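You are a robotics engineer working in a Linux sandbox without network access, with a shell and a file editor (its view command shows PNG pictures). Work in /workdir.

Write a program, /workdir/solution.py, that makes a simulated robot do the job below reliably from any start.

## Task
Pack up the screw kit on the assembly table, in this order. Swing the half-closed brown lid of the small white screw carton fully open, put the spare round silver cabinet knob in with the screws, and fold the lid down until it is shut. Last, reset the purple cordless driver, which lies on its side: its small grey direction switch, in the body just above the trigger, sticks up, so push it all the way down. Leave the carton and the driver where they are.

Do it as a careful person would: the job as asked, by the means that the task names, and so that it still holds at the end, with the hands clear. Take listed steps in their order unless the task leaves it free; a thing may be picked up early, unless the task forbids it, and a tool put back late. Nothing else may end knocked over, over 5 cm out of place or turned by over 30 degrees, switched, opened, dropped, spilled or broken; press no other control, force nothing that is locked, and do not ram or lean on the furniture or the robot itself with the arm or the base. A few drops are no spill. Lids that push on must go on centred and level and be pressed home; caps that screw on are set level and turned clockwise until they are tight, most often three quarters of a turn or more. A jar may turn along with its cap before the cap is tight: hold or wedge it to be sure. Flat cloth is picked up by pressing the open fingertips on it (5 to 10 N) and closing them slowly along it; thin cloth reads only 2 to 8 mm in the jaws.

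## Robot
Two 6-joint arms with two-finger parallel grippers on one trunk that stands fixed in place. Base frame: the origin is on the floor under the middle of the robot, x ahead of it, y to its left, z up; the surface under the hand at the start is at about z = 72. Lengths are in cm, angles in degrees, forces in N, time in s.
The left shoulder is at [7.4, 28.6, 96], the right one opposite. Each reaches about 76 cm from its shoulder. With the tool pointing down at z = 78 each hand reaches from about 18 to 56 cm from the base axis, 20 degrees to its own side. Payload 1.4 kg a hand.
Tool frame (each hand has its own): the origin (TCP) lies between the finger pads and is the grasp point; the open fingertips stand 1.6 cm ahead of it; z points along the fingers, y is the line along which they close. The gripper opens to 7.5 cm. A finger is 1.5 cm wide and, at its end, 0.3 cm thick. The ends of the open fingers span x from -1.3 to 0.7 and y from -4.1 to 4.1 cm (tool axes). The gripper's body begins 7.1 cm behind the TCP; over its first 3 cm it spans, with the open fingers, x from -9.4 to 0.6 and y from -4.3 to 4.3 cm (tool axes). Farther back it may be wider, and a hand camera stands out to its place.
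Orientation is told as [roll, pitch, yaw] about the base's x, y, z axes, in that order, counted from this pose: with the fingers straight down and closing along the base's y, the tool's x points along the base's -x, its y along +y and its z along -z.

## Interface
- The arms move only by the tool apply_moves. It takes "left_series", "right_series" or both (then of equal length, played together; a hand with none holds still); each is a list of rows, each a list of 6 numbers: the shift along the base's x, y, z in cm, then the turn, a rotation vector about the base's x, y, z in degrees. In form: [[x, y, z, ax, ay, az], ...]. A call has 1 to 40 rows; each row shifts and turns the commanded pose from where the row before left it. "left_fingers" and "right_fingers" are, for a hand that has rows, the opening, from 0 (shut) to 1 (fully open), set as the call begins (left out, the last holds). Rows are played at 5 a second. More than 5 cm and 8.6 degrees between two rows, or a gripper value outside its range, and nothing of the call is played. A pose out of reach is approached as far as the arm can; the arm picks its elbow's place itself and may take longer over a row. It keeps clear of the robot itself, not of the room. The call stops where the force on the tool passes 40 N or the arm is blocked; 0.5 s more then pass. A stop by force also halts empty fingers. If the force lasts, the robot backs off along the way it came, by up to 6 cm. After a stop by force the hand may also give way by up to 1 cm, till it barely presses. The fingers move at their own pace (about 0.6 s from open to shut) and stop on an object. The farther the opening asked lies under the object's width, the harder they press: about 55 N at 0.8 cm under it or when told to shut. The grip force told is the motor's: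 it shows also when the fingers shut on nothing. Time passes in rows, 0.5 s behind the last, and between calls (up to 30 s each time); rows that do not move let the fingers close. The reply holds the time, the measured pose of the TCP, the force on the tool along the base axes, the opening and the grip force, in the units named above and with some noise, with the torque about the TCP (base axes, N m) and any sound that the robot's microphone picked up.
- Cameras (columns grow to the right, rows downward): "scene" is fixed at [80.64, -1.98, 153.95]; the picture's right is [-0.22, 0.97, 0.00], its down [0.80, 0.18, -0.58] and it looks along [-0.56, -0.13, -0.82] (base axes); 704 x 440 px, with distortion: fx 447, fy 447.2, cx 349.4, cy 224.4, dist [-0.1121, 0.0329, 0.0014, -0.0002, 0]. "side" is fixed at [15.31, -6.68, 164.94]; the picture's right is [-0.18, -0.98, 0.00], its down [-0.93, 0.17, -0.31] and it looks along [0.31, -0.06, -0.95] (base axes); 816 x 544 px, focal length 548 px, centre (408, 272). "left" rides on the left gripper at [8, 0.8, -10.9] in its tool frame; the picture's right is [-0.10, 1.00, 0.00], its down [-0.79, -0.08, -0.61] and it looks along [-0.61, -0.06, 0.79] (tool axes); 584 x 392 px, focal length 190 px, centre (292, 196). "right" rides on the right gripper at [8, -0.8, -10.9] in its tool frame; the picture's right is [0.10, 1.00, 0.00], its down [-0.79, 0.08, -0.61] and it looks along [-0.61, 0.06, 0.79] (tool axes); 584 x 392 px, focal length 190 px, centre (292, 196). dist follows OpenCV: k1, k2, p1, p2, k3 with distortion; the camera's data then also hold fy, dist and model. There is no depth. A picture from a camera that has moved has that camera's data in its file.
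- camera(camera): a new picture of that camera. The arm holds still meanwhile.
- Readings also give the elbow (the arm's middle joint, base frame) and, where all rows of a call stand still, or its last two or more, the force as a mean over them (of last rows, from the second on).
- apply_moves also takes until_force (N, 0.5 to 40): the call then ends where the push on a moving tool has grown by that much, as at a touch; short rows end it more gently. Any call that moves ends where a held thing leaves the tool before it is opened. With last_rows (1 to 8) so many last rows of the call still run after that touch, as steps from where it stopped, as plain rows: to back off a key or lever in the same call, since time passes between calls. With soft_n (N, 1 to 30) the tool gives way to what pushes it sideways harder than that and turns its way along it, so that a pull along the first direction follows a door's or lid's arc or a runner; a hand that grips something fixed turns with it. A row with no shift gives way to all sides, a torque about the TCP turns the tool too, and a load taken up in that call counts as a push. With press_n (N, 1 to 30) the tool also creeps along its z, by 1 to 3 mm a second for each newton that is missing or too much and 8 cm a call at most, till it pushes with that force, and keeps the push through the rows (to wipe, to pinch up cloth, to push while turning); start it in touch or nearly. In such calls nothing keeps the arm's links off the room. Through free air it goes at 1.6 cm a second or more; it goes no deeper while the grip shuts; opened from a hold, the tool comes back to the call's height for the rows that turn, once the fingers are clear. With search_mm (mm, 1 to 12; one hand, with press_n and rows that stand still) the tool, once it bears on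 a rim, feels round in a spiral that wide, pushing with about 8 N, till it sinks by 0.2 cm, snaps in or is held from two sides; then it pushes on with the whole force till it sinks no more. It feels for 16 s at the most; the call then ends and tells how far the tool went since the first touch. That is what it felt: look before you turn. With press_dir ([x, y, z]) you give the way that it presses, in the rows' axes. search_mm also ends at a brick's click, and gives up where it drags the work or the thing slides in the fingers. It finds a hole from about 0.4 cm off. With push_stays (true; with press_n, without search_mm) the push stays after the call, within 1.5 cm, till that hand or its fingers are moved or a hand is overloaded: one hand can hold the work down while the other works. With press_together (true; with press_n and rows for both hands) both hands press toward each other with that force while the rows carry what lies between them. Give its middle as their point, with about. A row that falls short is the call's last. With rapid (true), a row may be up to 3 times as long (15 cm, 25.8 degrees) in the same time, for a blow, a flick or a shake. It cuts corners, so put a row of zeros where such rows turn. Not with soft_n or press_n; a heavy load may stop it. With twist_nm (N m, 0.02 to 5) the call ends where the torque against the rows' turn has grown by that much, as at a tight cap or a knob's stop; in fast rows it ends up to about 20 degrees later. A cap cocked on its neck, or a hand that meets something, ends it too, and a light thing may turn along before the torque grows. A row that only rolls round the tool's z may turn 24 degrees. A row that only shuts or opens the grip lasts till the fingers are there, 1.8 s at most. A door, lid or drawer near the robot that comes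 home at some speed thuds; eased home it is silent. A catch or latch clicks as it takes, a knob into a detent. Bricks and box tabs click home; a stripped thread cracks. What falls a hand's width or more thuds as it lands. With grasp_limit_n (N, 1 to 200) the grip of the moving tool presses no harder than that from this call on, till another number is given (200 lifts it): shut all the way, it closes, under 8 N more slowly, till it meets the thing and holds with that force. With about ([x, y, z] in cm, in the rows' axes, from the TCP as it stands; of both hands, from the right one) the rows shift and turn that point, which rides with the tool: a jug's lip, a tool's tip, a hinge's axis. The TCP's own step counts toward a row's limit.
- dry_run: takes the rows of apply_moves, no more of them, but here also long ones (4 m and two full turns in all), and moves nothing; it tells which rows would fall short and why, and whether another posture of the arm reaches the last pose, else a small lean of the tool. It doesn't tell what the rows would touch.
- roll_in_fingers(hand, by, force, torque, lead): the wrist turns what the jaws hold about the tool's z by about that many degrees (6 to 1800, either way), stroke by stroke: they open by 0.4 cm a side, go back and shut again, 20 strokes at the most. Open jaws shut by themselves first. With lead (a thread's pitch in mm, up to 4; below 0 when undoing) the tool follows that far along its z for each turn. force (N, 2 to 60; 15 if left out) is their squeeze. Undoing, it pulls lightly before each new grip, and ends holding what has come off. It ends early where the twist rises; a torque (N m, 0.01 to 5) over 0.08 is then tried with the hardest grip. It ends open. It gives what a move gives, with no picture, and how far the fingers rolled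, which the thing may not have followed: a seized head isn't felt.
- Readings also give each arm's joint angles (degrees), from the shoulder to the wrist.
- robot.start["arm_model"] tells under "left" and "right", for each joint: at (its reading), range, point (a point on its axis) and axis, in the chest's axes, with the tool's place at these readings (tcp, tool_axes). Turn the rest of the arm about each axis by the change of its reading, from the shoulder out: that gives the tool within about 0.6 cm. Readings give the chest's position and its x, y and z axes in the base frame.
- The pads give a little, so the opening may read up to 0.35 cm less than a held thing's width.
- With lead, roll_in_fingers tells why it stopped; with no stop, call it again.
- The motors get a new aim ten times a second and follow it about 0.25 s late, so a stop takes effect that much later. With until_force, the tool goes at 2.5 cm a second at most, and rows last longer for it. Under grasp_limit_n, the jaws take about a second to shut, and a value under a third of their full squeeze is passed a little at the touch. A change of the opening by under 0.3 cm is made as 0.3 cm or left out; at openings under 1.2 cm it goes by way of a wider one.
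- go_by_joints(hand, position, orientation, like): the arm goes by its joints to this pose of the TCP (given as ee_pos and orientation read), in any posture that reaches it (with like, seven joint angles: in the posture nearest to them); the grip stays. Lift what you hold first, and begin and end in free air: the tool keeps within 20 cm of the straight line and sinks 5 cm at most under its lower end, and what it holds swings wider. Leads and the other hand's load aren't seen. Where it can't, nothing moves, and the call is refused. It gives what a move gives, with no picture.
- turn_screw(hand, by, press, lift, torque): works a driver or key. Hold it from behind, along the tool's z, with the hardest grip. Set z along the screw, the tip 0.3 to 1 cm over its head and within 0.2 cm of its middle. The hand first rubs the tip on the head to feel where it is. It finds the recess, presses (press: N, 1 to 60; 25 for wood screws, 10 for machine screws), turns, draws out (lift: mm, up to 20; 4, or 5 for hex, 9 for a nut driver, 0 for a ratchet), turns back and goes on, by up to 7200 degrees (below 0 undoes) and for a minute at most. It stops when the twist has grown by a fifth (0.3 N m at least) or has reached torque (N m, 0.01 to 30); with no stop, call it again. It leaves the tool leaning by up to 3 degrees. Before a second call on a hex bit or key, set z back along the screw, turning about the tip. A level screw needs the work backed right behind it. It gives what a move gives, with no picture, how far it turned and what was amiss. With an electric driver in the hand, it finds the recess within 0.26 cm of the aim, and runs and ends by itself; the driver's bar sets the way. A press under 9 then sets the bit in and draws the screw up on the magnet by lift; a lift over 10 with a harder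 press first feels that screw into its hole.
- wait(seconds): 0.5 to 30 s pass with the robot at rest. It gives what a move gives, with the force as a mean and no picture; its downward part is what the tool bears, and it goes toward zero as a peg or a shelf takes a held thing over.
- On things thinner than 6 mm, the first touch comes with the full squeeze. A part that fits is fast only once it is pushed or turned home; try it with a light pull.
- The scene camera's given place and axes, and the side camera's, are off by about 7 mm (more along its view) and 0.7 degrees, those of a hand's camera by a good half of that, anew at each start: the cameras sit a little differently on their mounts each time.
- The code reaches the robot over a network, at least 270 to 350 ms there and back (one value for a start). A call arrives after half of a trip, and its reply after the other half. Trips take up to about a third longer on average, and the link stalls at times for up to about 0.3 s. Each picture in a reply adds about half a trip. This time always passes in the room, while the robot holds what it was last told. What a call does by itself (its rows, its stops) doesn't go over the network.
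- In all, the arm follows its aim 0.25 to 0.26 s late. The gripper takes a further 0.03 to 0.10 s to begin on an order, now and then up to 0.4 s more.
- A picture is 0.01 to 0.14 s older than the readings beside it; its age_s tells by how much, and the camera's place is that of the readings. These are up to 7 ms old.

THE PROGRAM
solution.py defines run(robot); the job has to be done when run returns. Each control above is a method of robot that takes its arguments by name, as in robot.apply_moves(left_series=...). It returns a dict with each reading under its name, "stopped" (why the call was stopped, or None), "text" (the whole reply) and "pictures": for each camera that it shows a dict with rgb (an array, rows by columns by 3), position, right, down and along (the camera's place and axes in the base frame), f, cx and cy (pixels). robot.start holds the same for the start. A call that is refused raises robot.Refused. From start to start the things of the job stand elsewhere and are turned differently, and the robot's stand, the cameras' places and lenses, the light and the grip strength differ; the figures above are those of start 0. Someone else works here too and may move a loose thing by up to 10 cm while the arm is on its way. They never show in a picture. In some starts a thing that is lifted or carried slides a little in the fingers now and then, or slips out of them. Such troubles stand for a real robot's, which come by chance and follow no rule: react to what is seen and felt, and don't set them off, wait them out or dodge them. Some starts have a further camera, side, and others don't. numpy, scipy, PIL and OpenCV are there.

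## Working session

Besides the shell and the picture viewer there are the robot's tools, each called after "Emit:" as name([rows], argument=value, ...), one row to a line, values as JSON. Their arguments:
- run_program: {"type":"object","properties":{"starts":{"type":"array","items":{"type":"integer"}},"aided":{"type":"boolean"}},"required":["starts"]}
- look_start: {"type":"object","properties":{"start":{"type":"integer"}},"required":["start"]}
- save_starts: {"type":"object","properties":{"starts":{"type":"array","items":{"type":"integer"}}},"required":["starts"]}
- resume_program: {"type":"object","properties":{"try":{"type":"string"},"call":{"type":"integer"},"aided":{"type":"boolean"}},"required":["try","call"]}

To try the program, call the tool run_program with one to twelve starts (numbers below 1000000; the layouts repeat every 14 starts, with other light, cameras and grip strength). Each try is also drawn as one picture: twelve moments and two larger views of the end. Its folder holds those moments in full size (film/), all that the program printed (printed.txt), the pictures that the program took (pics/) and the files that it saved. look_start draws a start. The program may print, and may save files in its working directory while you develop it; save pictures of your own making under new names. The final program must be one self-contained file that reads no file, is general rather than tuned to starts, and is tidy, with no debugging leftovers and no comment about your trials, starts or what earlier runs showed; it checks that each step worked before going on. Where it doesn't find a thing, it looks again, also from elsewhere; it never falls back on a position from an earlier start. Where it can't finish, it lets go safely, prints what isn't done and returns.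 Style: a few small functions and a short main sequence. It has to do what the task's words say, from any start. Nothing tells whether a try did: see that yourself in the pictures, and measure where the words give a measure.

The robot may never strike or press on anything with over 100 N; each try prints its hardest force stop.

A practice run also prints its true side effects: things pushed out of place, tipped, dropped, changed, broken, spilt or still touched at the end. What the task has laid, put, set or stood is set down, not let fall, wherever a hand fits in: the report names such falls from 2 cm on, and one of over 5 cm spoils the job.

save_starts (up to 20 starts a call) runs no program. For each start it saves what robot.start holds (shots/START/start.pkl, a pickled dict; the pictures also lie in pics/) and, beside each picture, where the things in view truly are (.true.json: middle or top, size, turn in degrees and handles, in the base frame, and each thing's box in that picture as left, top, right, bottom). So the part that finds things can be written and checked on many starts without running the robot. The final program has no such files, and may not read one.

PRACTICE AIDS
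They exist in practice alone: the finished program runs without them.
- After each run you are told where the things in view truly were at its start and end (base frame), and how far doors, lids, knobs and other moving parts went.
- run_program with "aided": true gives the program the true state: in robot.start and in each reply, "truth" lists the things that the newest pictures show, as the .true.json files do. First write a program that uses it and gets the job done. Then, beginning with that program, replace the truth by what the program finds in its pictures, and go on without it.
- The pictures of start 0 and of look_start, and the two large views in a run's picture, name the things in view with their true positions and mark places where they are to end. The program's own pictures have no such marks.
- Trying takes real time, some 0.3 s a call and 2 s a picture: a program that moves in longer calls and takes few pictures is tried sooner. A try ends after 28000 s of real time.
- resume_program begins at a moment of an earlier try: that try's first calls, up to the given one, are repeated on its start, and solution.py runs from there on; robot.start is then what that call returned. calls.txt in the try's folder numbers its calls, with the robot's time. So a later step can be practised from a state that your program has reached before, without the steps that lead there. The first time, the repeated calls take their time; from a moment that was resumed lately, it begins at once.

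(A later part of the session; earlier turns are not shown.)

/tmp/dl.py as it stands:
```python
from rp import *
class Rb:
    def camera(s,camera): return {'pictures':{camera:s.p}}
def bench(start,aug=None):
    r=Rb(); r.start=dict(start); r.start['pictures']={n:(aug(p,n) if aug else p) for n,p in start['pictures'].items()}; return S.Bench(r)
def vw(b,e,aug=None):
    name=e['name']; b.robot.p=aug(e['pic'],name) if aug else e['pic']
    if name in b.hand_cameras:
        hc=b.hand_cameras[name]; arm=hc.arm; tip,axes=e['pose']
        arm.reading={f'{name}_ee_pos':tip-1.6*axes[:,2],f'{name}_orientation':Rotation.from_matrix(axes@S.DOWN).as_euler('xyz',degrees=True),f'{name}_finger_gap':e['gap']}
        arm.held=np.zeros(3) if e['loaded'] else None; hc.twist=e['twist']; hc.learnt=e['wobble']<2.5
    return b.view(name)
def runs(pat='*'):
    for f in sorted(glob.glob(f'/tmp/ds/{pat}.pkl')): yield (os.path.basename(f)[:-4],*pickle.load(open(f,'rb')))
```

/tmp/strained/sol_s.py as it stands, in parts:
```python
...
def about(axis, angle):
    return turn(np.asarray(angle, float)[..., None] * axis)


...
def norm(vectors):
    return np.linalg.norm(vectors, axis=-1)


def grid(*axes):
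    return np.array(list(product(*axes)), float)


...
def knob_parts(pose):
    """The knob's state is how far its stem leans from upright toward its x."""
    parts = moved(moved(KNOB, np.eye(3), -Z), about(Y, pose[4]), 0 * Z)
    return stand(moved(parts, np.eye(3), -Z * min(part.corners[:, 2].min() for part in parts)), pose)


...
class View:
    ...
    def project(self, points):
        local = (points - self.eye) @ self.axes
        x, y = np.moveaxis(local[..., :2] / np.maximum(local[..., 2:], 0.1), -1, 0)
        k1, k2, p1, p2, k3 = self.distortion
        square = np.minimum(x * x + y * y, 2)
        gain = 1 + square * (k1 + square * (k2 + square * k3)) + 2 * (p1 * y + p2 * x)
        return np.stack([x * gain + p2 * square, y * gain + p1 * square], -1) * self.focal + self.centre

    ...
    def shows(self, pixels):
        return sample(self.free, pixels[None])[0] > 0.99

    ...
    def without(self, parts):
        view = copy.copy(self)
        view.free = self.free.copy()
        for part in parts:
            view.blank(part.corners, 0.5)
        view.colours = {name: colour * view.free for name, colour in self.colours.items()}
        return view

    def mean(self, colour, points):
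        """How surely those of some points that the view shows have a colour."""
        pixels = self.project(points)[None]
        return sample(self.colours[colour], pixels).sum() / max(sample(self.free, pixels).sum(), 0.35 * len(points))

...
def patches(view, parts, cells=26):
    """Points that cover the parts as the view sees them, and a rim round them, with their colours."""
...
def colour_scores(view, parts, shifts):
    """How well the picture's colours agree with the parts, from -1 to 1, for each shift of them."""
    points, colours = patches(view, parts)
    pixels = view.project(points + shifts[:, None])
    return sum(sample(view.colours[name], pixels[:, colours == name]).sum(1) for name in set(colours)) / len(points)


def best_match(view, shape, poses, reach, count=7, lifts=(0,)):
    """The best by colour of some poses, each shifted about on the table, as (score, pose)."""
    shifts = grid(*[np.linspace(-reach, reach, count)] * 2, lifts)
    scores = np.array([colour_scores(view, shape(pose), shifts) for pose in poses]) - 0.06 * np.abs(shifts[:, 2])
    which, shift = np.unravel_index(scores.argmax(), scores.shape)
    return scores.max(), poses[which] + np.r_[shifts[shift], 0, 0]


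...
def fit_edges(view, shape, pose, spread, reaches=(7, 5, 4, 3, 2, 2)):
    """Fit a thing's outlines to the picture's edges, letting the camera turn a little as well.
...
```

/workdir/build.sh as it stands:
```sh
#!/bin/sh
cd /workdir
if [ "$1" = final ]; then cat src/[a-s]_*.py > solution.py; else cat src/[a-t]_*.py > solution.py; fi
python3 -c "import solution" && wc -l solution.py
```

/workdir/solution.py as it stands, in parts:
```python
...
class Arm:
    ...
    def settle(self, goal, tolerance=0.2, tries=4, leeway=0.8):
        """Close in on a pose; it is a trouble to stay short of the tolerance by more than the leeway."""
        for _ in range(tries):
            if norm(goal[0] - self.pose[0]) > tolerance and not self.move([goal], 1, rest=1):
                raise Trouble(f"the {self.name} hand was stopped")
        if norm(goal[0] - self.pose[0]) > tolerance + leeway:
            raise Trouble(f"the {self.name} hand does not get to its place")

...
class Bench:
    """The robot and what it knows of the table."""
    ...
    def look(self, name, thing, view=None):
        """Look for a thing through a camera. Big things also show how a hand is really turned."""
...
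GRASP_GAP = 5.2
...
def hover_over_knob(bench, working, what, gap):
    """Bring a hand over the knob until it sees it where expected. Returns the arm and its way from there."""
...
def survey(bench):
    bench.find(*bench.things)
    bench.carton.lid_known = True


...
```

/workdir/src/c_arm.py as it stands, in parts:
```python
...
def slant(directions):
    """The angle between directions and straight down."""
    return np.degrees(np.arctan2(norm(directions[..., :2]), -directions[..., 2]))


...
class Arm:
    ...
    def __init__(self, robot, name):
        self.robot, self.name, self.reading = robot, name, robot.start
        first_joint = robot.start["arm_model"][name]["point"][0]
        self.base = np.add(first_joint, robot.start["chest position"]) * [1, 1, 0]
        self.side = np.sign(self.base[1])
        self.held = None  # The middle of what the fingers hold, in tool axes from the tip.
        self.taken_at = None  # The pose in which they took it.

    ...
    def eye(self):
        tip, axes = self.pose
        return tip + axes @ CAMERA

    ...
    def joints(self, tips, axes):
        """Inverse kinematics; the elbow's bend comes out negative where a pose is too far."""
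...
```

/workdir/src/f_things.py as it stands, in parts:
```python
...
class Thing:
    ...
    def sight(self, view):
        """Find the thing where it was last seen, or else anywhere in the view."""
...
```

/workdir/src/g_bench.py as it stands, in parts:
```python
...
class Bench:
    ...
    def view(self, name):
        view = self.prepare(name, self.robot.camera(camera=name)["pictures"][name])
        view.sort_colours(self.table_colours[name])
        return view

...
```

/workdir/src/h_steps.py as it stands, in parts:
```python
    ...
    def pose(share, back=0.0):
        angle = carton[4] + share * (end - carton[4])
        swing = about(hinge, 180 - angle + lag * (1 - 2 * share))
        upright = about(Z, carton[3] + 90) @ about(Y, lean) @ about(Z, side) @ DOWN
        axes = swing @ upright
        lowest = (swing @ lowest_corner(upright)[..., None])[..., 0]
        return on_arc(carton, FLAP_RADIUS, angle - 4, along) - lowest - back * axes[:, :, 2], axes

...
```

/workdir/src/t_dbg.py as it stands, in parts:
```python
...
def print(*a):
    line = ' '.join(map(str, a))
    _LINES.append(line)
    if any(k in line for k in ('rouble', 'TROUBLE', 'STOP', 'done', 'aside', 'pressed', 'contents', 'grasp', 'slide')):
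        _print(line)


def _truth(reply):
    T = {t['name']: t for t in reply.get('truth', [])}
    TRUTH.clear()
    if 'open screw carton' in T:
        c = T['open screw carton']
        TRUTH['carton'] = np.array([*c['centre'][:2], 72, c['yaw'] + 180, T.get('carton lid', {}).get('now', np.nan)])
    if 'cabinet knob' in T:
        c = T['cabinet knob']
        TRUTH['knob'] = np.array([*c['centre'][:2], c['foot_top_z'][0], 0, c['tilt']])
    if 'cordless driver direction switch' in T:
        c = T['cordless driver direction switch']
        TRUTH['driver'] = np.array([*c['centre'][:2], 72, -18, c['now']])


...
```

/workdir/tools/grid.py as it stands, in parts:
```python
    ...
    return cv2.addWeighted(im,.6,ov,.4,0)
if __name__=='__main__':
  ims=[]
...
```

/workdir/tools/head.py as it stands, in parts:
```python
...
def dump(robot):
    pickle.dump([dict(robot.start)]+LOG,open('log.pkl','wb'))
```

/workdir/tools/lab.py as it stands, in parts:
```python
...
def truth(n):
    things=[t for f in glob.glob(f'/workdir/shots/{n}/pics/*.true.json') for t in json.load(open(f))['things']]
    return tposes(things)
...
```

```bash
cd /tmp && cat > /tmp/cal.py <<'EOF'
"""True hand pose against the read one, from pictures of things whose true place is known."""
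from dl import *
from multiprocessing import Pool
def job(f):
    try: L=pickle.load(open(f,'rb'))
    except Exception: return []
    s=int(f.split('start')[1].split('/')[0]); st=L[0]
    if 'arm_model' not in st or len(st['pictures'])<3: return []
    b=bench(st); out=[]
    for i,e in enumerate(L[1:],1):
        if not isinstance(e,dict) or 'pose' not in e or 'twist' not in e or not e.get('truth') or 'loaded' not in e: continue
        name=list(e['pictures'])[0]; T={t['name']:t for t in e['truth']}
        if 'open screw carton' not in T or 'carton lid' not in T: continue
        c=T['open screw carton']
        if c['tilt']>1: continue
        true=np.array([*c['centre'][:2],72,c['yaw']+180,T['carton lid']['now']])
        v=vw(b,dict(name=name,pic=e['pictures'][name],pose=e['pose'],gap=e['gap'],loaded=e['loaded'],twist=e['twist'],wobble=e['wobble']))
        C=b.carton; C.pose=true.copy(); C.lid_known=True
        sg=C.sight(v)
        if not sg or sg.edges<0.7 or S.norm(sg.pose[:2]-true[:2])>4: continue
        if sg.view.shows(sg.view.project(S.patches(sg.view,C.parts)[0])).mean()<0.6: continue
        v2=sg.view; v2.wobble=6; p=sg.pose
        for _ in range(2): p,v2,ed=S.fit_edges(v2,C.shape,p,[4,4,3,0.01,0.01],(3,2,2))
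        if ed<0.7: continue
        # the rigid motion that takes the fitted carton to the true one takes the hand to its true pose
        Rz=S.about(S.Z,true[3]-p[3]); tip,axes=e['pose']
        tw=Rz@v2.axes@v.axes.T@e['twist']; ttip=Rz@(tip-p[:3])+true[:3]
        arm=b.hand_cameras[name].arm
        out.append(dict(s=s,f=f,i=i,name=name,tip=tip,axes=axes,ttip=ttip,tw=tw,q=arm.joints(tip,axes),qt=arm.joints(ttip,tw@axes),base=arm.base,ed=ed,tag=e['tag'],dist=S.norm(v.eye-true[:3])))
    return out
if __name__=='__main__':
    F=[f for f in sorted(glob.glob('/workdir/runs/0*/log.pkl')) if int(f.split('/')[-2][:3])>=16]
    with Pool(2) as p: R=sum(p.map(job,F,1),[])
    pickle.dump(R,open('/tmp/cal.pkl','wb')); print(len(R))
EOF
time python3 cal.py
```

```text
717
real	2m59.039s
user	5m40.258s
sys	0m12.344s
```

```bash
cd /tmp && cat > /tmp/cal2.py <<'EOF'
from rp import *
import matplotlib; 
EOF
python3 -c "import matplotlib; print(matplotlib.__version__)"; cat > /tmp/cal2.py <<'EOF'
from rp import *
R=pickle.load(open('/tmp/cal.pkl','rb'))
q=np.array([r['q'] for r in R]); dq=np.array([r['qt']-r['q'] for r in R])
tip=np.array([r['tip'] for r in R]); d=np.array([r['ttip']-r['tip'] for r in R]); axes=np.array([r['axes'] for r in R])
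tw=np.array([Rotation.from_matrix(r['tw']).as_rotvec(degrees=True) for r in R])
A=S.about(S.Z,q[:,0]); dl=np.einsum('ni,nij->nj',d,A); twl=np.einsum('ni,nij->nj',tw,A)
reach=S.norm((tip-np.array([r['base'] for r in R]))[:,:2]); tilt=180-q[:,1]-q[:,2]-q[:,3]
print('offset (out, left, up)',dl.mean(0),dl.std(0)); print('twist',twl.mean(0),twl.std(0)); print('dq',dq.mean(0),dq.std(0))
for nm,x,edges in (('reach',reach,range(25,75,5)),('tilt',tilt,range(-30,80,10)),('yaw',q[:,4],range(-70,70,15)),('roll',q[:,5],range(-120,121,30))):
    print(nm)
    for lo,hi in zip(edges,edges[1:]):
        m=(x>=lo)&(x<hi)
        if m.sum()>2: print('  ',lo,m.sum(),np.median(dl[m],0),dl[m].std(0),np.median(twl[m],0),twl[m].std(0),np.median(dq[m],0))
EOF
python3 cal2.py
```

```text
offset (out, left, up) [-0.1   0.01  0.05] [0.29 0.5  0.41]
twist [0.17 0.22 0.27] [1.79 2.23 1.65]
dq [-0.08  0.23 -0.9   0.84  0.24  0.34] [1.11 2.88 4.85 3.92 1.82 1.84]
reach
   30 28 [0.03 0.38 0.46] [0.18 0.54 0.39] [ 0.01 -1.89 -0.  ] [1.06 1.96 0.83] [ 0.59 -1.65  0.87 -1.09 -0.09 -0.51]
   35 175 [-0.02 -0.1   0.19] [0.26 0.46 0.35] [ 0.19 -0.59  0.49] [1.82 2.03 1.52] [-0.11 -0.78  0.77 -0.61  0.14  0.37]
   40 255 [-0.01  0.07  0.05] [0.29 0.43 0.27] [-0.01  0.17  0.76] [1.97 1.78 1.86] [ 0.08 -0.14 -0.21  0.19  0.05  0.77]
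   45 125 [-0.17 -0.01  0.02] [0.28 0.52 0.51] [ 0.86  0.82 -0.01] [1.63 2.18 1.24] [-0.25  0.9  -1.48  1.83  0.82  0.12]
   50 94 [-0.21 -0.13 -0.09] [0.34 0.62 0.43] [ 0.16  0.86 -0.44] [1.54 2.54 1.4 ] [-0.13  0.92 -1.83  1.91 -0.16 -0.81]
   55 33 [-0.3  -0.11 -0.2 ] [0.27 0.51 0.35] [ 0.05  1.16 -0.78] [1.54 2.28 1.35] [-0.03  1.38 -2.8   2.06  0.21  0.21]
   60 7 [-0.31  0.48 -0.87] [0.19 0.44 0.37] [-1.25  4.3  -3.3 ] [1.44 1.55 1.55] [  1.15   9.55 -18.12  14.77  -2.49  -4.3 ]
tilt
   -30 4 [-0.16 -0.5  -0.11] [0.14 0.28 0.08] [ 0.15 -2.02 -1.33] [0.66 0.73 0.97] [-0.94 -2.76  4.44 -4.23  0.49 -0.47]
   -20 11 [-0.05  0.85 -0.07] [0.22 0.63 0.28] [ 0.96 -2.98 -0.36] [0.85 1.47 0.59] [ 0.78 -2.71  2.52 -2.56  1.27 -0.85]
   -10 41 [-0.07 -0.04  0.11] [0.3  0.46 0.32] [0.14 0.02 0.26] [1.54 1.65 1.73] [-0.2  -0.29  0.07 -0.17  0.01  0.77]
   0 281 [-0.04  0.    0.1 ] [0.28 0.5  0.31] [ 0.28 -0.01  0.2 ] [1.79 2.02 1.6 ] [-0.04 -0.35  0.13 -0.01  0.16  0.39]
   10 215 [-0.01 -0.03  0.07] [0.31 0.47 0.37] [0.02 0.12 0.02] [1.88 2.14 1.77] [ 0.06 -0.12 -0.21  0.2  -0.07 -0.04]
   20 105 [-0.21  0.08 -0.1 ] [0.31 0.58 0.54] [0.09 1.46 0.27] [1.78 2.61 1.69] [ 0.28  0.97 -1.93  2.17  0.11  0.21]
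   30 60 [-0.17 -0.17  0.02] [0.23 0.41 0.58] [0.57 0.5  0.63] [1.62 2.24 1.37] [-0.51 -0.01 -0.95  1.8   0.83  0.99]
yaw
   -55 10 [-0.04  0.01 -0.18] [0.18 0.66 0.24] [ 2.05 -0.84 -0.4 ] [0.9  1.74 0.51] [-0.3  -1.29  1.43 -1.21  1.92 -0.15]
   -40 19 [-0.31 -0.06  0.16] [0.18 0.4  0.32] [ 1.02 -2.09 -0.6 ] [1.3  1.88 1.17] [-0.56 -1.95  1.7  -1.61  0.82  0.02]
   -25 244 [-0.17 -0.02  0.01] [0.28 0.47 0.4 ] [-0.59  0.63  1.02] [1.77 2.09 1.69] [ 0.28 -0.05 -0.27  0.33 -0.59  0.8 ]
   -10 154 [-0.02  0.    0.03] [0.31 0.54 0.43] [ 0.78  0.08 -0.17] [1.82 2.62 1.43] [-0.17  0.22 -0.64  0.56  0.51 -0.19]
   5 217 [-0.04 -0.02  0.15] [0.29 0.47 0.38] [ 0.46 -0.1   0.01] [1.75 2.01 1.71] [-0.15 -0.02 -0.29  0.62  0.55  0.28]
   20 60 [0.03 0.03 0.02] [0.31 0.61 0.46] [-0.28 -0.14 -0.03] [1.56 2.11 1.35] [ 0.07 -0.52  0.05 -0.12 -0.25 -0.08]
   35 12 [ 0.03 -0.36  0.3 ] [0.16 0.1  0.25] [ 0.53 -1.5  -1.22] [1.08 0.97 0.39] [-1.   -1.77  2.1  -2.16  0.73 -0.36]
roll
   -120 138 [-0.23 -0.    0.  ] [0.28 0.44 0.31] [-1.59  0.78  1.31] [1.56 2.   1.75] [ 0.47 -0.25 -0.26  0.15 -1.38  1.47]
   -90 102 [-0.03 -0.2   0.1 ] [0.24 0.45 0.4 ] [-0.5  -0.06  1.08] [1.51 1.95 1.26] [-0.12 -0.03 -0.27  0.17 -0.34  1.01]
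   -60 82 [-0.02 -0.09  0.1 ] [0.26 0.44 0.32] [0.89 0.12 0.1 ] [1.95 2.26 1.04] [-0.42  0.22 -0.84  1.06  0.7   0.47]
   -30 45 [0.07 0.   0.15] [0.23 0.47 0.27] [ 0.01 -0.7   0.03] [1.67 2.01 1.32] [-0.11 -0.66  0.15 -0.67 -0.    0.01]
   0 51 [-0.13  0.03  0.09] [0.23 0.6  0.36] [ 0.81 -0.84  0.24] [1.23 2.02 0.97] [-0.33 -1.12  0.87 -0.7   0.87  0.02]
   30 33 [-0.04  0.12  0.1 ] [0.29 0.44 0.37] [ 1.02 -0.51 -1.13] [1.54 2.15 1.71] [-0.01 -0.41  0.11  0.32  0.89 -0.83]
   60 90 [0.03 0.01 0.16] [0.32 0.48 0.44] [ 0.96 -0.26 -0.22] [1.52 2.32 1.63] [-0.16  0.   -0.84  0.58  0.77  0.01]
   90 176 [-0.15  0.05  0.04] [0.33 0.58 0.52] [ 0.87  0.23 -0.55] [1.67 2.45 1.58] [-0.2   0.18 -0.38  0.78  0.74 -0.52]Traceback (most recent call last):
  File "<string>", line 1, in <module>
    import matplotlib; print(matplotlib.__version__)
    ^^^^^^^^^^^^^^^^^
ModuleNotFoundError: No module named 'matplotlib'
```

```bash
cd /tmp && cat > /tmp/cal3.py <<'EOF'
from rp import *
R=pickle.load(open(sys.argv[1] if len(sys.argv)>1 else '/tmp/cal.pkl','rb'))
X,Y,Z=np.eye(3)
def chain(r):
    q=r['q']; A=S.about(Z,q[0]); out,left=A@X,A@Y
    ang=np.cumsum(q[1:4]); sh=r['base']+2*out+96*Z
    el=sh+26.39*(np.sin(np.radians(ang[0]))*out+np.cos(np.radians(ang[0]))*Z)
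    wp=el+25.23*(np.sin(np.radians(ang[1]))*out+np.cos(np.radians(ang[1]))*Z)
    wy=r['tip']-r['axes']@S.WRIST_TO_TIP
    yawax=A@S.about(Y,-(180-ang[2]))@X
    pts=[r['base'],sh,el,wp,wy,wy]; axs=[Z,left,left,left,yawax,-r['axes'][:,2]]
    J=np.array([np.r_[np.radians(1)*np.cross(a,r['tip']-p),a] for p,a in zip(pts,axs)]).T
    com=r['tip']+r['axes']@[-2.5,0,-12]
    masses=[((sh+el)/2,1.0,1),((el+wp)/2,0.8,2),((wp+wy)/2,0.3,3),(com,1.0,5)]
    tau=np.array([sum(m*np.cross(c-p,-Z)@a for c,m,k in masses if k>=j) for j,(p,a) in enumerate(zip(pts,axs))])
    return J,tau
E=np.array([np.r_[r['ttip']-r['tip'],Rotation.from_matrix(r['tw']).as_rotvec(degrees=True)] for r in R])
W=np.r_[[1/0.25]*3,[1/1.0]*3]
C=[chain(r) for r in R]; J=np.array([c[0] for c in C]); T=np.array([c[1] for c in C])
grp={k:i for i,k in enumerate(sorted({(r['s'],r['name']) for r in R}))}; g=np.array([grp[r['s'],r['name']] for r in R])
print(len(grp),'groups; tau mean',T.mean(0),'std',T.std(0))
def fit(F,label,random=True):
    n=len(R); k=F.shape[2]; G=len(grp)*6*random
    A=np.zeros((n,6,k+G)); A[:,:,:k]=F
    if random:
        for i in range(n): A[i,:,k+6*g[i]:k+6*g[i]+6]=J[i]
    w=np.ones((n,6))
    for _ in range(4):
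        M=(A*(W*w)[...,None]).reshape(-1,k+G); y=(E*W*w).ravel()
        x=np.linalg.solve(M.T@M+np.diag(np.r_[[1e-4]*k,[1/0.8**2]*G]),M.T@y)
        res=E-A@x; w=1/np.sqrt(1+(res*W/2)**2)
    sysres=E-F@x[:k]
    print(label,'\n  coef',x[:k].round(3),'\n  left after systematic',sysres.std(0),'after random',res.std(0), 'random std',x[k:].reshape(-1,6).std(0) if random else '')
    return x,sysres,res
print('raw',E.std(0))
fit(J[:,:,1:4],'const')
fit(np.concatenate([J[:,:,1:4],J[:,:,1:]*T[:,None,1:]/10],2),'const+compliance')
x,sr,res=fit(np.concatenate([J[:,:,1:4],J[:,:,1:]*T[:,None,1:]/10,J[:,:,3:]*np.tanh(T[:,None,3:]/1.5)],2),'const+compliance+backlash')
far=np.array([S.norm((r['tip']-r['base'])[:2])>57 for r in R])
for i in np.nonzero(far)[0]: print(R[i]['s'],R[i]['name'],R[i]['q'].round(0),E[i],sr[i])
EOF
python3 cal3.py
```

```text
110 groups; tau mean [ 0.   77.02 44.55  2.68  0.08  0.02] std [ 0.   14.68  2.54  2.67  2.01  0.57]
raw [0.3  0.5  0.41 2.04 1.93 1.65]
const 
  coef [-0.13 -0.01  0.25] 
  left after systematic [0.3  0.5  0.41 2.02 1.93 1.65] after random [0.23 0.23 0.19 0.97 1.25 0.63] random std [0.68 0.63 0.37 0.71 0.97 1.12]
const+compliance 
  coef [-0.53  1.16  0.1   0.06 -0.3   1.02  0.78  2.72] 
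  left after systematic [0.3  0.49 0.39 1.95 1.88 1.63] after random [0.23 0.23 0.19 0.94 1.24 0.63] random std [0.68 0.63 0.37 0.69 0.94 1.1 ]
const+compliance+backlash 
  coef [-0.54  1.04  0.14  0.06 -0.27  1.15  0.54 16.43 -0.09  0.08 -2.31] 
  left after systematic [0.3  0.49 0.39 1.95 1.88 1.64] after random [0.23 0.23 0.19 0.94 1.24 0.63] random std [0.68 0.63 0.37 0.69 0.94 1.1 ]
101 left [-47.  62.  23.  69.  -1.  19.] [ 0.04  0.54 -0.37  1.42 -0.38 -1.06] [ 0.14  0.39 -0.32  1.03 -0.63 -1.06]
11 left [-22.  68.  38.  54. -24. 108.] [-0.1   0.56 -0.88  0.46  4.65 -3.36] [ 0.    0.43 -0.73 -0.01  4.27 -3.41]
11 left [-22.  67.  40.  53. -24. 108.] [-0.08  0.53 -0.9   0.22  5.24 -3.46] [ 0.03  0.41 -0.75 -0.25  4.86 -3.52]
11 left [-22.  67.  40.  53. -24. 108.] [-0.05  0.56 -0.87  0.35  4.38 -3.41] [ 0.06  0.44 -0.72 -0.12  3.99 -3.46]
11 left [-22.  67.  39.  53. -24. 108.] [-0.11  0.55 -0.86  0.48  4.45 -3.3 ] [ 0.    0.43 -0.7   0.    4.06 -3.36]
103 left [-32.  40.  49.  61.  -2.  95.] [-0.79 -0.26  0.27  1.51 -3.44 -1.79] [-0.61 -0.42  0.3   0.95 -3.8  -1.64]
103 right [ 32.  41.  48.  61.   3. -95.] [ 0.03 -0.49 -0.43 -1.72  0.01  1.26] [ 0.2  -0.32 -0.38 -1.16 -0.36  1.11]
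103 left [-32.  40.  48.  62.  -2.  96.] [-0.79 -0.21  0.31  1.21 -3.34 -1.79] [-0.62 -0.37  0.35  0.65 -3.71 -1.64]
103 right [ 32.  41.  48.  61.   3. -95.] [-0.41 -0.38 -0.44 -2.11 -1.7   1.33] [-0.24 -0.22 -0.39 -1.55 -2.07  1.18]
11 left [-48.  59.  28.  65.   9.  59.] [ 0.1   1.18 -0.72  4.21  0.93 -1.99] [ 0.23  1.   -0.66  3.73  0.63 -1.93]
5 left [-47.  62.  24.  78.  20.  90.] [-0.28 -0.11 -0.04 -1.31  0.11 -1.4 ] [-0.16 -0.23  0.   -1.64 -0.2  -1.31]
207 left [-48.  63.  23.  69.   1.  59.] [ 0.24  1.07 -0.7   4.39  1.14 -1.98] [ 0.35  0.88 -0.62  3.87  0.91 -1.9 ]
225 right [35. 61. 27. 67. 12. 41.] [-0.07 -0.48  0.07  0.15  0.5   1.04] [ 0.09 -0.38  0.12  0.43  0.08  1.07]
229 left [-13.  70.  37.  62. -33. 102.] [-0.41  0.05  0.27 -0.5  -2.47 -1.55] [-0.35 -0.05  0.41 -0.9  -2.73 -1.61]
229 left [-44.  63.  21.  71.  -2.  19.] [-0.3  -0.17  0.05  0.4  -1.65 -1.71] [-0.19 -0.31  0.09  0.03 -1.91 -1.71]
342 right [ 49.  56.  34.  64.  -0. -29.] [ 0.73 -1.09 -0.47 -3.85  1.35 -1.23] [ 0.82 -0.94 -0.44 -3.43  1.12 -1.24]
347 left [-48.  60.  27.  66.  10.  79.] [ 0.1   1.24 -0.94  3.53  0.39 -2.17] [ 0.24  1.04 -0.85  2.96  0.07 -2.04]
300 right [ 53.  60.  28.  66. -11. -11.] [ 0.55 -1.13 -0.48 -3.18 -0.56 -0.74] [ 0.67 -1.01 -0.44 -2.88 -0.88 -0.76]
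319 left [-49.  59.  33.  57.  10.  61.] [ 0.58  1.07 -0.8   5.19  2.39 -1.14] [ 0.72  0.87 -0.71  4.6   2.04 -1.03]
337 right [35. 56. 36. 56. 11. 51.] [-0.07 -0.53  0.17 -0.22  0.46  0.97] [ 0.13 -0.41  0.25  0.1  -0.12  1.04]
369 left [-13.  70.  37.  63. -33. 102.] [-0.34 -0.14  0.39 -0.08 -3.07 -1.95] [-0.28 -0.23  0.54 -0.49 -3.32 -2.01]
369 left [-47.  66.  17.  77.   1. -68.] [-0.24 -0.22  0.25 -0.37 -1.6  -1.97] [-0.08 -0.31  0.32 -0.56 -2.03 -2.02]
309 right [36. 63. 21. 69.  1. 29.] [ 0.23 -0.04  0.02 -1.38  1.26  1.36] [ 0.4   0.05  0.08 -1.16  0.8   1.38]
337 right [34. 59. 28. 66. 11. 41.] [-0.02 -0.34  0.33 -1.36  0.26  0.76] [ 0.14 -0.23  0.38 -1.09 -0.18  0.79]
323 right [33. 58. 30. 66. 12. 42.] [-0.03 -0.16  0.29 -1.29 -0.55  0.59] [ 0.14 -0.06  0.33 -1.03 -0.98  0.62]
337 right [33. 58. 30. 66. 12. 41.] [-0.08 -0.26  0.36 -1.33  0.46  0.8 ] [ 0.08 -0.16  0.4  -1.06  0.04  0.83]
```

```bash
cd /tmp && cat > /tmp/kset.py <<'EOF'
"""Collect close hand pictures of the knob with its truth."""
from dl import *
from multiprocessing import Pool
CAL={(r['f'],r['i']):r for r in pickle.load(open('/tmp/cal.pkl','rb'))}
def job(f):
    try: L=pickle.load(open(f,'rb'))
    except Exception: return []
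    st=L[0]
    if 'arm_model' not in st or len(st['pictures'])<3: return []
    out=[]
    for i,e in enumerate(L[1:],1):
        if not isinstance(e,dict) or 'pose' not in e or 'twist' not in e or not e.get('truth') or e.get('loaded',True): continue
        name=list(e['pictures'])[0]; T={t['name']:t for t in e['truth']}
        k=T.get('cabinet knob')
        if not k or k['foot_top_z'][0]>72.15 or e['tag'] not in ('pick_knob','slide_knob','move_knob_aside'): continue
        p=e['pictures'][name]
        if S.norm(np.array(p['position'])-k['centre'])>32: continue
        out.append(dict(f=f,i=i,name=name,pic=p,pose=e['pose'],gap=e['gap'],loaded=False,twist=e['twist'],wobble=e['wobble'],known=e['known'],knob=k,cal=CAL.get((f,i))))
    return [(dict(st),out)] if out else []
if __name__=='__main__':
    F=[f for f in sorted(glob.glob('/workdir/runs/0*/log.pkl')) if int(f.split('/')[-2][:3])>=16]
    with Pool(2) as p: R=sum(p.map(job,F,1),[])
    pickle.dump(R,open('/tmp/kset.pkl','wb')); E=[e for _,o in R for e in o]; print(len(R),len(E),sum(e['cal'] is not None for e in E))
EOF
python3 kset.py; cat > /tmp/kb.py <<'EOF'
from dl import *
R=pickle.load(open('/tmp/kset.pkl','rb')); rows=[]
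for st,o in R:
    o=[e for e in o if e['cal'] and e['knob']['tilt']<5]
    if not o: continue
    b=bench(st)
    for e in o:
        c=e['cal']; e=dict(e,twist=c['tw']); v=vw(b,e); d=c['ttip']-c['tip']; v.eye=v.eye+d; v.pivot=v.pivot+d; v.wobble=0.5
        others=[p for t in (b.carton,b.driver) for p in (t.shape(e['known'][t.name]) if e['known'][t.name] is not None else [])]
        v=v.without(others); true=np.r_[e['knob']['centre'][:2],72,0,0]
        if v.shows(v.project(S.patches(v,S.knob_parts(true))[0])).mean()<0.8: continue
        p=S.best_match(v,S.knob_parts,[true],0.8,9)[1]
        for _ in range(2): p,v2,ed=S.fit_edges(v,S.knob_parts,p,[4,4,4,5,.001],(3,2,2))
        ray=true[:3]+S.Z-v.eye; D=S.norm(ray); al=(p[:3]-true[:3])@ray/D
        rows.append([D,S.slant(ray),al,S.norm(p[:3]-true[:3]-al*ray/D),ed])
A=np.array(rows); print(len(A))
for lo,hi in ((10,17),(17,21),(21,26),(26,32)):
    m=(A[:,0]>=lo)&(A[:,0]<hi)&(A[:,4]>.5)
    if m.any(): print(lo,m.sum(),'along-ray error',np.percentile(A[m,2],[10,25,50,75,90]),'across',np.median(A[m,3]))
print(A[A[:,0]<22][np.argsort(A[A[:,0]<22,1])])
EOF
python3 kb.py
```

```text
79 312 11
3
17 2 along-ray error [0.49 0.66 0.93 1.21 1.37] across 0.33021388585411504
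26 1 along-ray error [-0.11 -0.11 -0.11 -0.11 -0.11] across 0.21038670255457936
[[20.75 10.69  0.38  0.24  0.71]
 [20.86 26.34  1.48  0.42  0.76]]
```

```bash
cd /tmp && cat > /tmp/kb2.py <<'EOF'
from dl import *
from multiprocessing import Pool
R=pickle.load(open('/tmp/kset.pkl','rb'))
def job(k):
    st,o=R[k]; b=bench(st); rows=[]
    for j,e in enumerate(o):
        if e['knob']['tilt']>5: continue
        v=vw(b,e)
        others=[p for t in (b.carton,b.driver) for p in (t.shape(e['known'][t.name]) if e['known'][t.name] is not None else [])]
        v=v.without(others); true=np.r_[e['knob']['centre'][:2],72,0,0]
        if S.norm(true[:3]-v.eye)>23 or v.shows(v.project(S.patches(v,S.knob_parts(true))[0])).mean()<0.7: continue
        sh=S.grid(np.linspace(-2.4,2.4,17),np.linspace(-2.4,2.4,17),np.arange(-2,2.1,.4))
        sc=S.colour_scores(v,S.knob_parts(true),sh); p0=true+np.r_[sh[sc.argmax()],0,0]
        p=p0
        for _ in range(2): p,v2,ed=S.fit_edges(v,S.knob_parts,p,[4,4,4,5,.001],(3,2,2))
        ray=true[:3]+S.Z-v.eye
        s=int(e['f'].split('start')[1].split('/')[0])
        rows.append([s%14,s,e['name']=='left',S.norm(ray),S.slant(ray),p0[2]-72,p[2]-72,*(p[:2]-true[:2]),ed,sc.max(),k,j])
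    return rows
if __name__=='__main__':
    with Pool(2) as p: A=np.array(sum(p.map(job,range(len(R)),1),[]),float)
    np.save('/tmp/kb2.npy',A); print(len(A))
    print('colour z',np.percentile(A[:,5],[5,25,50,75,95]),'edge z',np.percentile(A[:,6],[5,25,50,75,95]))
    for l in range(14):
        m=(A[:,0]==l)&(A[:,4]<45)
        if m.any(): print(l,m.sum(),'colour %.2f +- %.2f  edge %.2f +- %.2f'%(A[m,5].mean(),A[m,5].std(),A[m,6].mean(),A[m,6].std()))
    print(A[A[:,4]>=45])
EOF
python3 kb2.py
```

```text
258
colour z [-2.  -1.6 -0.4  0.   0.8] edge z [-1.53 -0.49 -0.24  0.25  1.17]
0 4 colour -1.40 +- 0.60  edge -0.35 +- 0.14
1 42 colour -0.26 +- 0.82  edge -0.19 +- 0.81
2 17 colour -1.67 +- 0.44  edge -0.47 +- 0.23
3 27 colour -1.38 +- 0.62  edge -0.22 +- 0.36
4 42 colour -0.84 +- 0.58  edge -0.67 +- 0.65
5 10 colour -1.44 +- 0.57  edge -0.44 +- 0.19
7 6 colour -0.60 +- 0.76  edge -0.18 +- 0.45
8 2 colour -1.00 +- 0.60  edge -0.45 +- 0.03
9 18 colour 0.27 +- 0.73  edge 0.81 +- 0.66
10 7 colour -1.43 +- 0.47  edge -0.17 +- 0.64
11 12 colour -0.97 +- 0.53  edge -0.53 +- 0.68
12 8 colour -1.40 +- 0.66  edge -0.30 +- 0.42
13 5 colour -1.92 +- 0.16  edge -0.20 +- 0.11
[[  6.   104.     0.    19.04  58.99   0.4    0.32   0.63   0.64   0.8    0.78   5.     0.  ]
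 [  8.   106.     0.    20.74  56.34  -0.4   -1.12   1.06   1.33   0.7    0.82   7.     0.  ]
 [  8.   106.     0.    18.13  72.17  -0.4   -0.5    1.11  -0.17   0.84   0.73  11.     1.  ]
 [  8.   106.     0.    18.19  77.49  -0.4   -0.65   2.02   1.01   0.86   0.77  11.     2.  ]
 [  8.   106.     0.    16.5   78.91  -0.4   -0.47   0.94   0.2    0.78   0.72  11.     3.  ]
 [  8.   204.     0.    19.73  53.2   -1.2   -1.95   2.11   1.61   0.66   0.7   33.     0.  ]
 [  1.   225.     0.    20.42  68.07  -0.4   -0.13   0.8    0.54   0.84   0.74  39.     0.  ]
 [  6.   230.     0.    19.75  57.43   0.4    0.51   0.22   0.8    0.8    0.77  45.     0.  ]
 [  8.   232.     0.    19.77  51.47   0.    -0.06  -0.24   0.19   0.76   0.76  47.     0.  ]
 [  8.   316.     0.    19.46  52.08   0.    -0.36  -0.03  -0.12   0.76   0.78  54.     0.  ]
 [  6.   342.     0.    18.74  58.67   0.4    0.17   0.6    1.06   0.76   0.74  58.     0.  ]
 [  6.   300.     0.    17.85  59.11   0.8    0.66   0.11   0.75   0.8    0.66  60.     0.  ]
 [  6.   300.     0.    16.25  59.5   -0.4   -0.46   2.61   2.06   0.51   0.66  60.     1.  ]
 [  7.   301.     0.    18.12  53.1    0.4   -0.17   1.44   1.45   0.69   0.75  61.     1.  ]
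 [  7.   301.     0.    19.68  49.95   0.     0.45   0.63   0.76   0.78   0.77  61.     2.  ]
 [  1.   337.     0.    18.35  72.99   0.8    0.79   1.52   0.37   0.89   0.71  64.     0.  ]
 [  1.   337.     0.    17.9   75.11   0.8    0.8    1.28   0.84   0.86   0.72  64.     1.  ]
 [  1.   309.     0.    18.07  72.56   0.    -0.27   2.85   2.31   0.66   0.74  67.     0.  ]
 [  1.   337.     0.    18.    75.89   0.8    0.67   1.66   1.16   0.88   0.62  68.     0.  ]
 [  1.   337.     0.    18.45  69.62   0.4   -0.24   4.73   3.24   0.67   0.72  68.     1.  ]
 [  1.   309.     0.    20.7   53.98  -0.4   -1.33   3.12   0.21   0.65   0.73  69.     0.  ]
 [  1.   309.     1.    16.28  46.74   0.     0.61   0.33  -0.81   0.79   0.74  69.     9.  ]
 [  1.   309.     1.    18.84  73.25   0.    -0.44   3.61  -4.02   0.69   0.71  69.    12.  ]
 [  1.   309.     1.    18.44  72.47   0.    -0.4    3.98  -2.31   0.66   0.55  69.    13.  ]
 [  1.   309.     1.    20.52  69.91   0.     0.01   1.2   -0.39   0.93   0.64  69.    14.  ]
 [  1.   309.     1.    18.72  68.24  -0.4    0.26   0.47  -0.03   0.78   0.59  69.    15.  ]
 [  1.   323.     0.    18.75  67.83  -0.4   -0.95   3.18   2.36   0.56   0.73  70.    10.  ]
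 [  1.   323.     0.    17.89  74.48  -0.4   -0.49   2.96   2.1    0.53   0.71  70.    11.  ]
 [  1.   337.     0.    18.97  76.02   0.8    0.7    2.01   0.88   0.76   0.64  71.    11.  ]
 [  1.   351.     1.    16.28  45.68   0.8    0.36   0.29  -0.83   0.71   0.81  72.     4.  ]
 [  1.   351.     1.    18.4   71.63   0.4    0.26   0.77  -1.4    0.67   0.77  72.     7.  ]
 [  1.   351.     1.    18.96  81.53   0.8    0.62   2.58  -2.29   0.65   0.63  72.     8.  ]
 [  1.   351.     1.    18.55  75.28   0.8    0.18   1.84  -1.95   0.73   0.76  72.     9.  ]
 [  1.   351.     1.    18.95  72.97   0.4    0.03   3.17  -0.89   0.55   0.57  72.    10.  ]
 [  1.   351.     1.    18.67  74.63   0.4    0.6   -0.64   0.1    0.85   0.53  72.    11.  ]
 [  1.   351.     1.    18.59  74.91   0.4    0.42   1.25  -0.13   0.57   0.4   72.    12.  ]
 [  1.   351.     1.    18.46  71.6    0.4    0.13   1.25  -0.83   0.56   0.65  72.    13.  ]
 [  1.   351.     1.    18.38  75.09   0.4    0.7   -0.9   -0.2    0.78   0.4   72.    14.  ]
 [  1.   351.     1.    17.83  72.47   0.4   -0.13   2.29  -1.56   0.59   0.77  72.    15.  ]
 [  1.   351.     1.    19.75  71.79   0.4    0.07   1.53  -0.92   0.53   0.56  72.    16.  ]
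 [  1.   351.     1.    17.93  55.11   0.4   -0.59   0.94  -1.74   0.69   0.71  72.    20.  ]
 [  1.   351.     1.    16.11  45.48   0.4    1.14  -0.46  -0.32   0.7    0.57  72.    21.  ]
 [  1.   351.     1.    18.07  54.1    0.4   -0.81   1.03  -1.92   0.62   0.71  72.    25.  ]
 [  1.   351.     1.    14.14  60.74   0.4    0.79   0.27   0.14   0.63   0.43  72.    26.  ]
 [  1.   351.     1.    18.06  54.58   0.    -0.96   1.12  -1.88   0.66   0.7   72.    29.  ]
 [  1.   351.     1.    13.9   63.46   0.4    0.9   -0.23  -0.1    0.57   0.42  72.    30.  ]
 [  1.   351.     1.    17.46  59.12   0.    -0.41   0.88  -1.18   0.7    0.65  72.    31.  ]
 [  1.   351.     1.    14.12  65.03   0.4    0.94  -0.22  -0.15   0.63   0.41  72.    34.  ]
 [  1.   351.     1.    17.53  58.35   0.4   -0.46   0.71  -1.75   0.56   0.65  72.    35.  ]
 [  9.   303.     1.    17.1   60.47   1.2    1.46   0.46  -0.71   0.8    0.79  75.     0.  ]
 [  9.   303.     1.    17.38  68.53   1.2    1.29   0.52  -0.77   0.89   0.79  75.     1.  ]
 [  9.   303.     1.    16.97  64.44   1.6    1.56   0.23  -1.13   0.9    0.8   75.     2.  ]
 [  9.   303.     1.    15.11  66.62   1.6    1.3    1.42  -2.54   0.76   0.79  75.     3.  ]
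 [  9.   303.     1.    14.94  62.01   1.6    1.17   1.49  -2.46   0.65   0.72  75.     4.  ]
 [  9.   317.     1.    20.79  59.21   0.4   -0.11   2.67  -3.28   0.59   0.7   76.     2.  ]
 [  9.   317.     1.    17.08  67.37   1.2    0.84   2.76  -3.58   0.55   0.53  76.     3.  ]
 [  9.   317.     1.    16.2   67.46   1.2    1.36   1.09  -1.19   0.78   0.49  76.     4.  ]
 [  9.   331.     1.    13.02  49.41   2.     2.25   0.68  -1.98   0.78   0.77  77.     2.  ]]
```

```bash
cd /workdir && cat runs/066_start261/debug.txt && ./build.sh && cat >> solution.py <<'EOF'


def _run(robot):
    b = Bench(robot)
    survey(b)
    _STEP.append('pick_knob')
    arm, poses = hover_over_knob(b, grasping, "take the knob", GRASP_GAP)
    tip, axes = poses[2]
    known = b.knob.pose.copy()
    for back in (8, 5, 2.5, 0, 2.5, 5):
        try:
            arm.settle((tip - back * axes[:, 2], axes), 0.3, 3)
        except Trouble as e:
            print('Trouble', e)
        _STEP[-1] = f'stage {back}'
        b.look(arm.name, b.knob)
        b.knob.pose = known.copy()
EOF
```

```text
cameras ['scene', 'right', 'left', 'side']
  #1 scene carton [ 55.9   1.7  71.9 274.4  39.5] c0.86 e0.92 err [ 0.  -0.4 -0.1 -0.6 -0.3]
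  #1 scene driver [ 62.5 -16.5  72.3 342.2   0.8] c0.89 e0.90 err [ 0.3 -0.5  0.3  0.2  0. ]
  #1 scene knob [66.6  9.1 72.   2.  -0. ] c0.79 e0.85 err [ 0.1 -0.5  0.   2.  -0. ]
move_knob_aside 11.2
pick_knob 11.2
  #3 left carton [ 56.    1.1  73.6 275.   39.5] c0.87 e0.95 err [ 0.1 -1.   1.6  0.  -0.3]
  #3 left knob NOT SEEN []
  #4 left knob [67.   9.4 72.7 -2.7 -0. ] c0.77 e0.85 err [ 0.5 -0.2  0.7 -2.7 -0. ]
   grasp left gap 5.2 bank -0.29 slant 31 [-11.  81.  22.  52. -19. 112.]
  #5 left knob [67.7  8.7 73.   3.9 -0. ] c0.81 e0.84 err [ 1.2 -0.9  1.   3.9 -0. ]
   grasp hover est [66.95  9.35 72.66 -2.75 -0.  ] final est [67.67  8.66 73.03  3.9  -0.  ] (0.81, np.float64(0.84)) true [66.5  9.6 72.   0.   0. ] tip [67.41  8.52 74.16] shift in tool [ 0.82 -0.64  0.19]
   grasp gap 2.81 moved [-0.07  0.1   0.08]
   hold 2.81
   hold 2.81
set_down 42.8
   hold 2.81
   hold 2.81
   hold 2.81
  #6 left knob [60.  25.6 72.5 -2.6 -0. ] c0.81 e0.76 err [ 0.3  0.8  0.5 -2.6 -0. ]1705 solution.py
```

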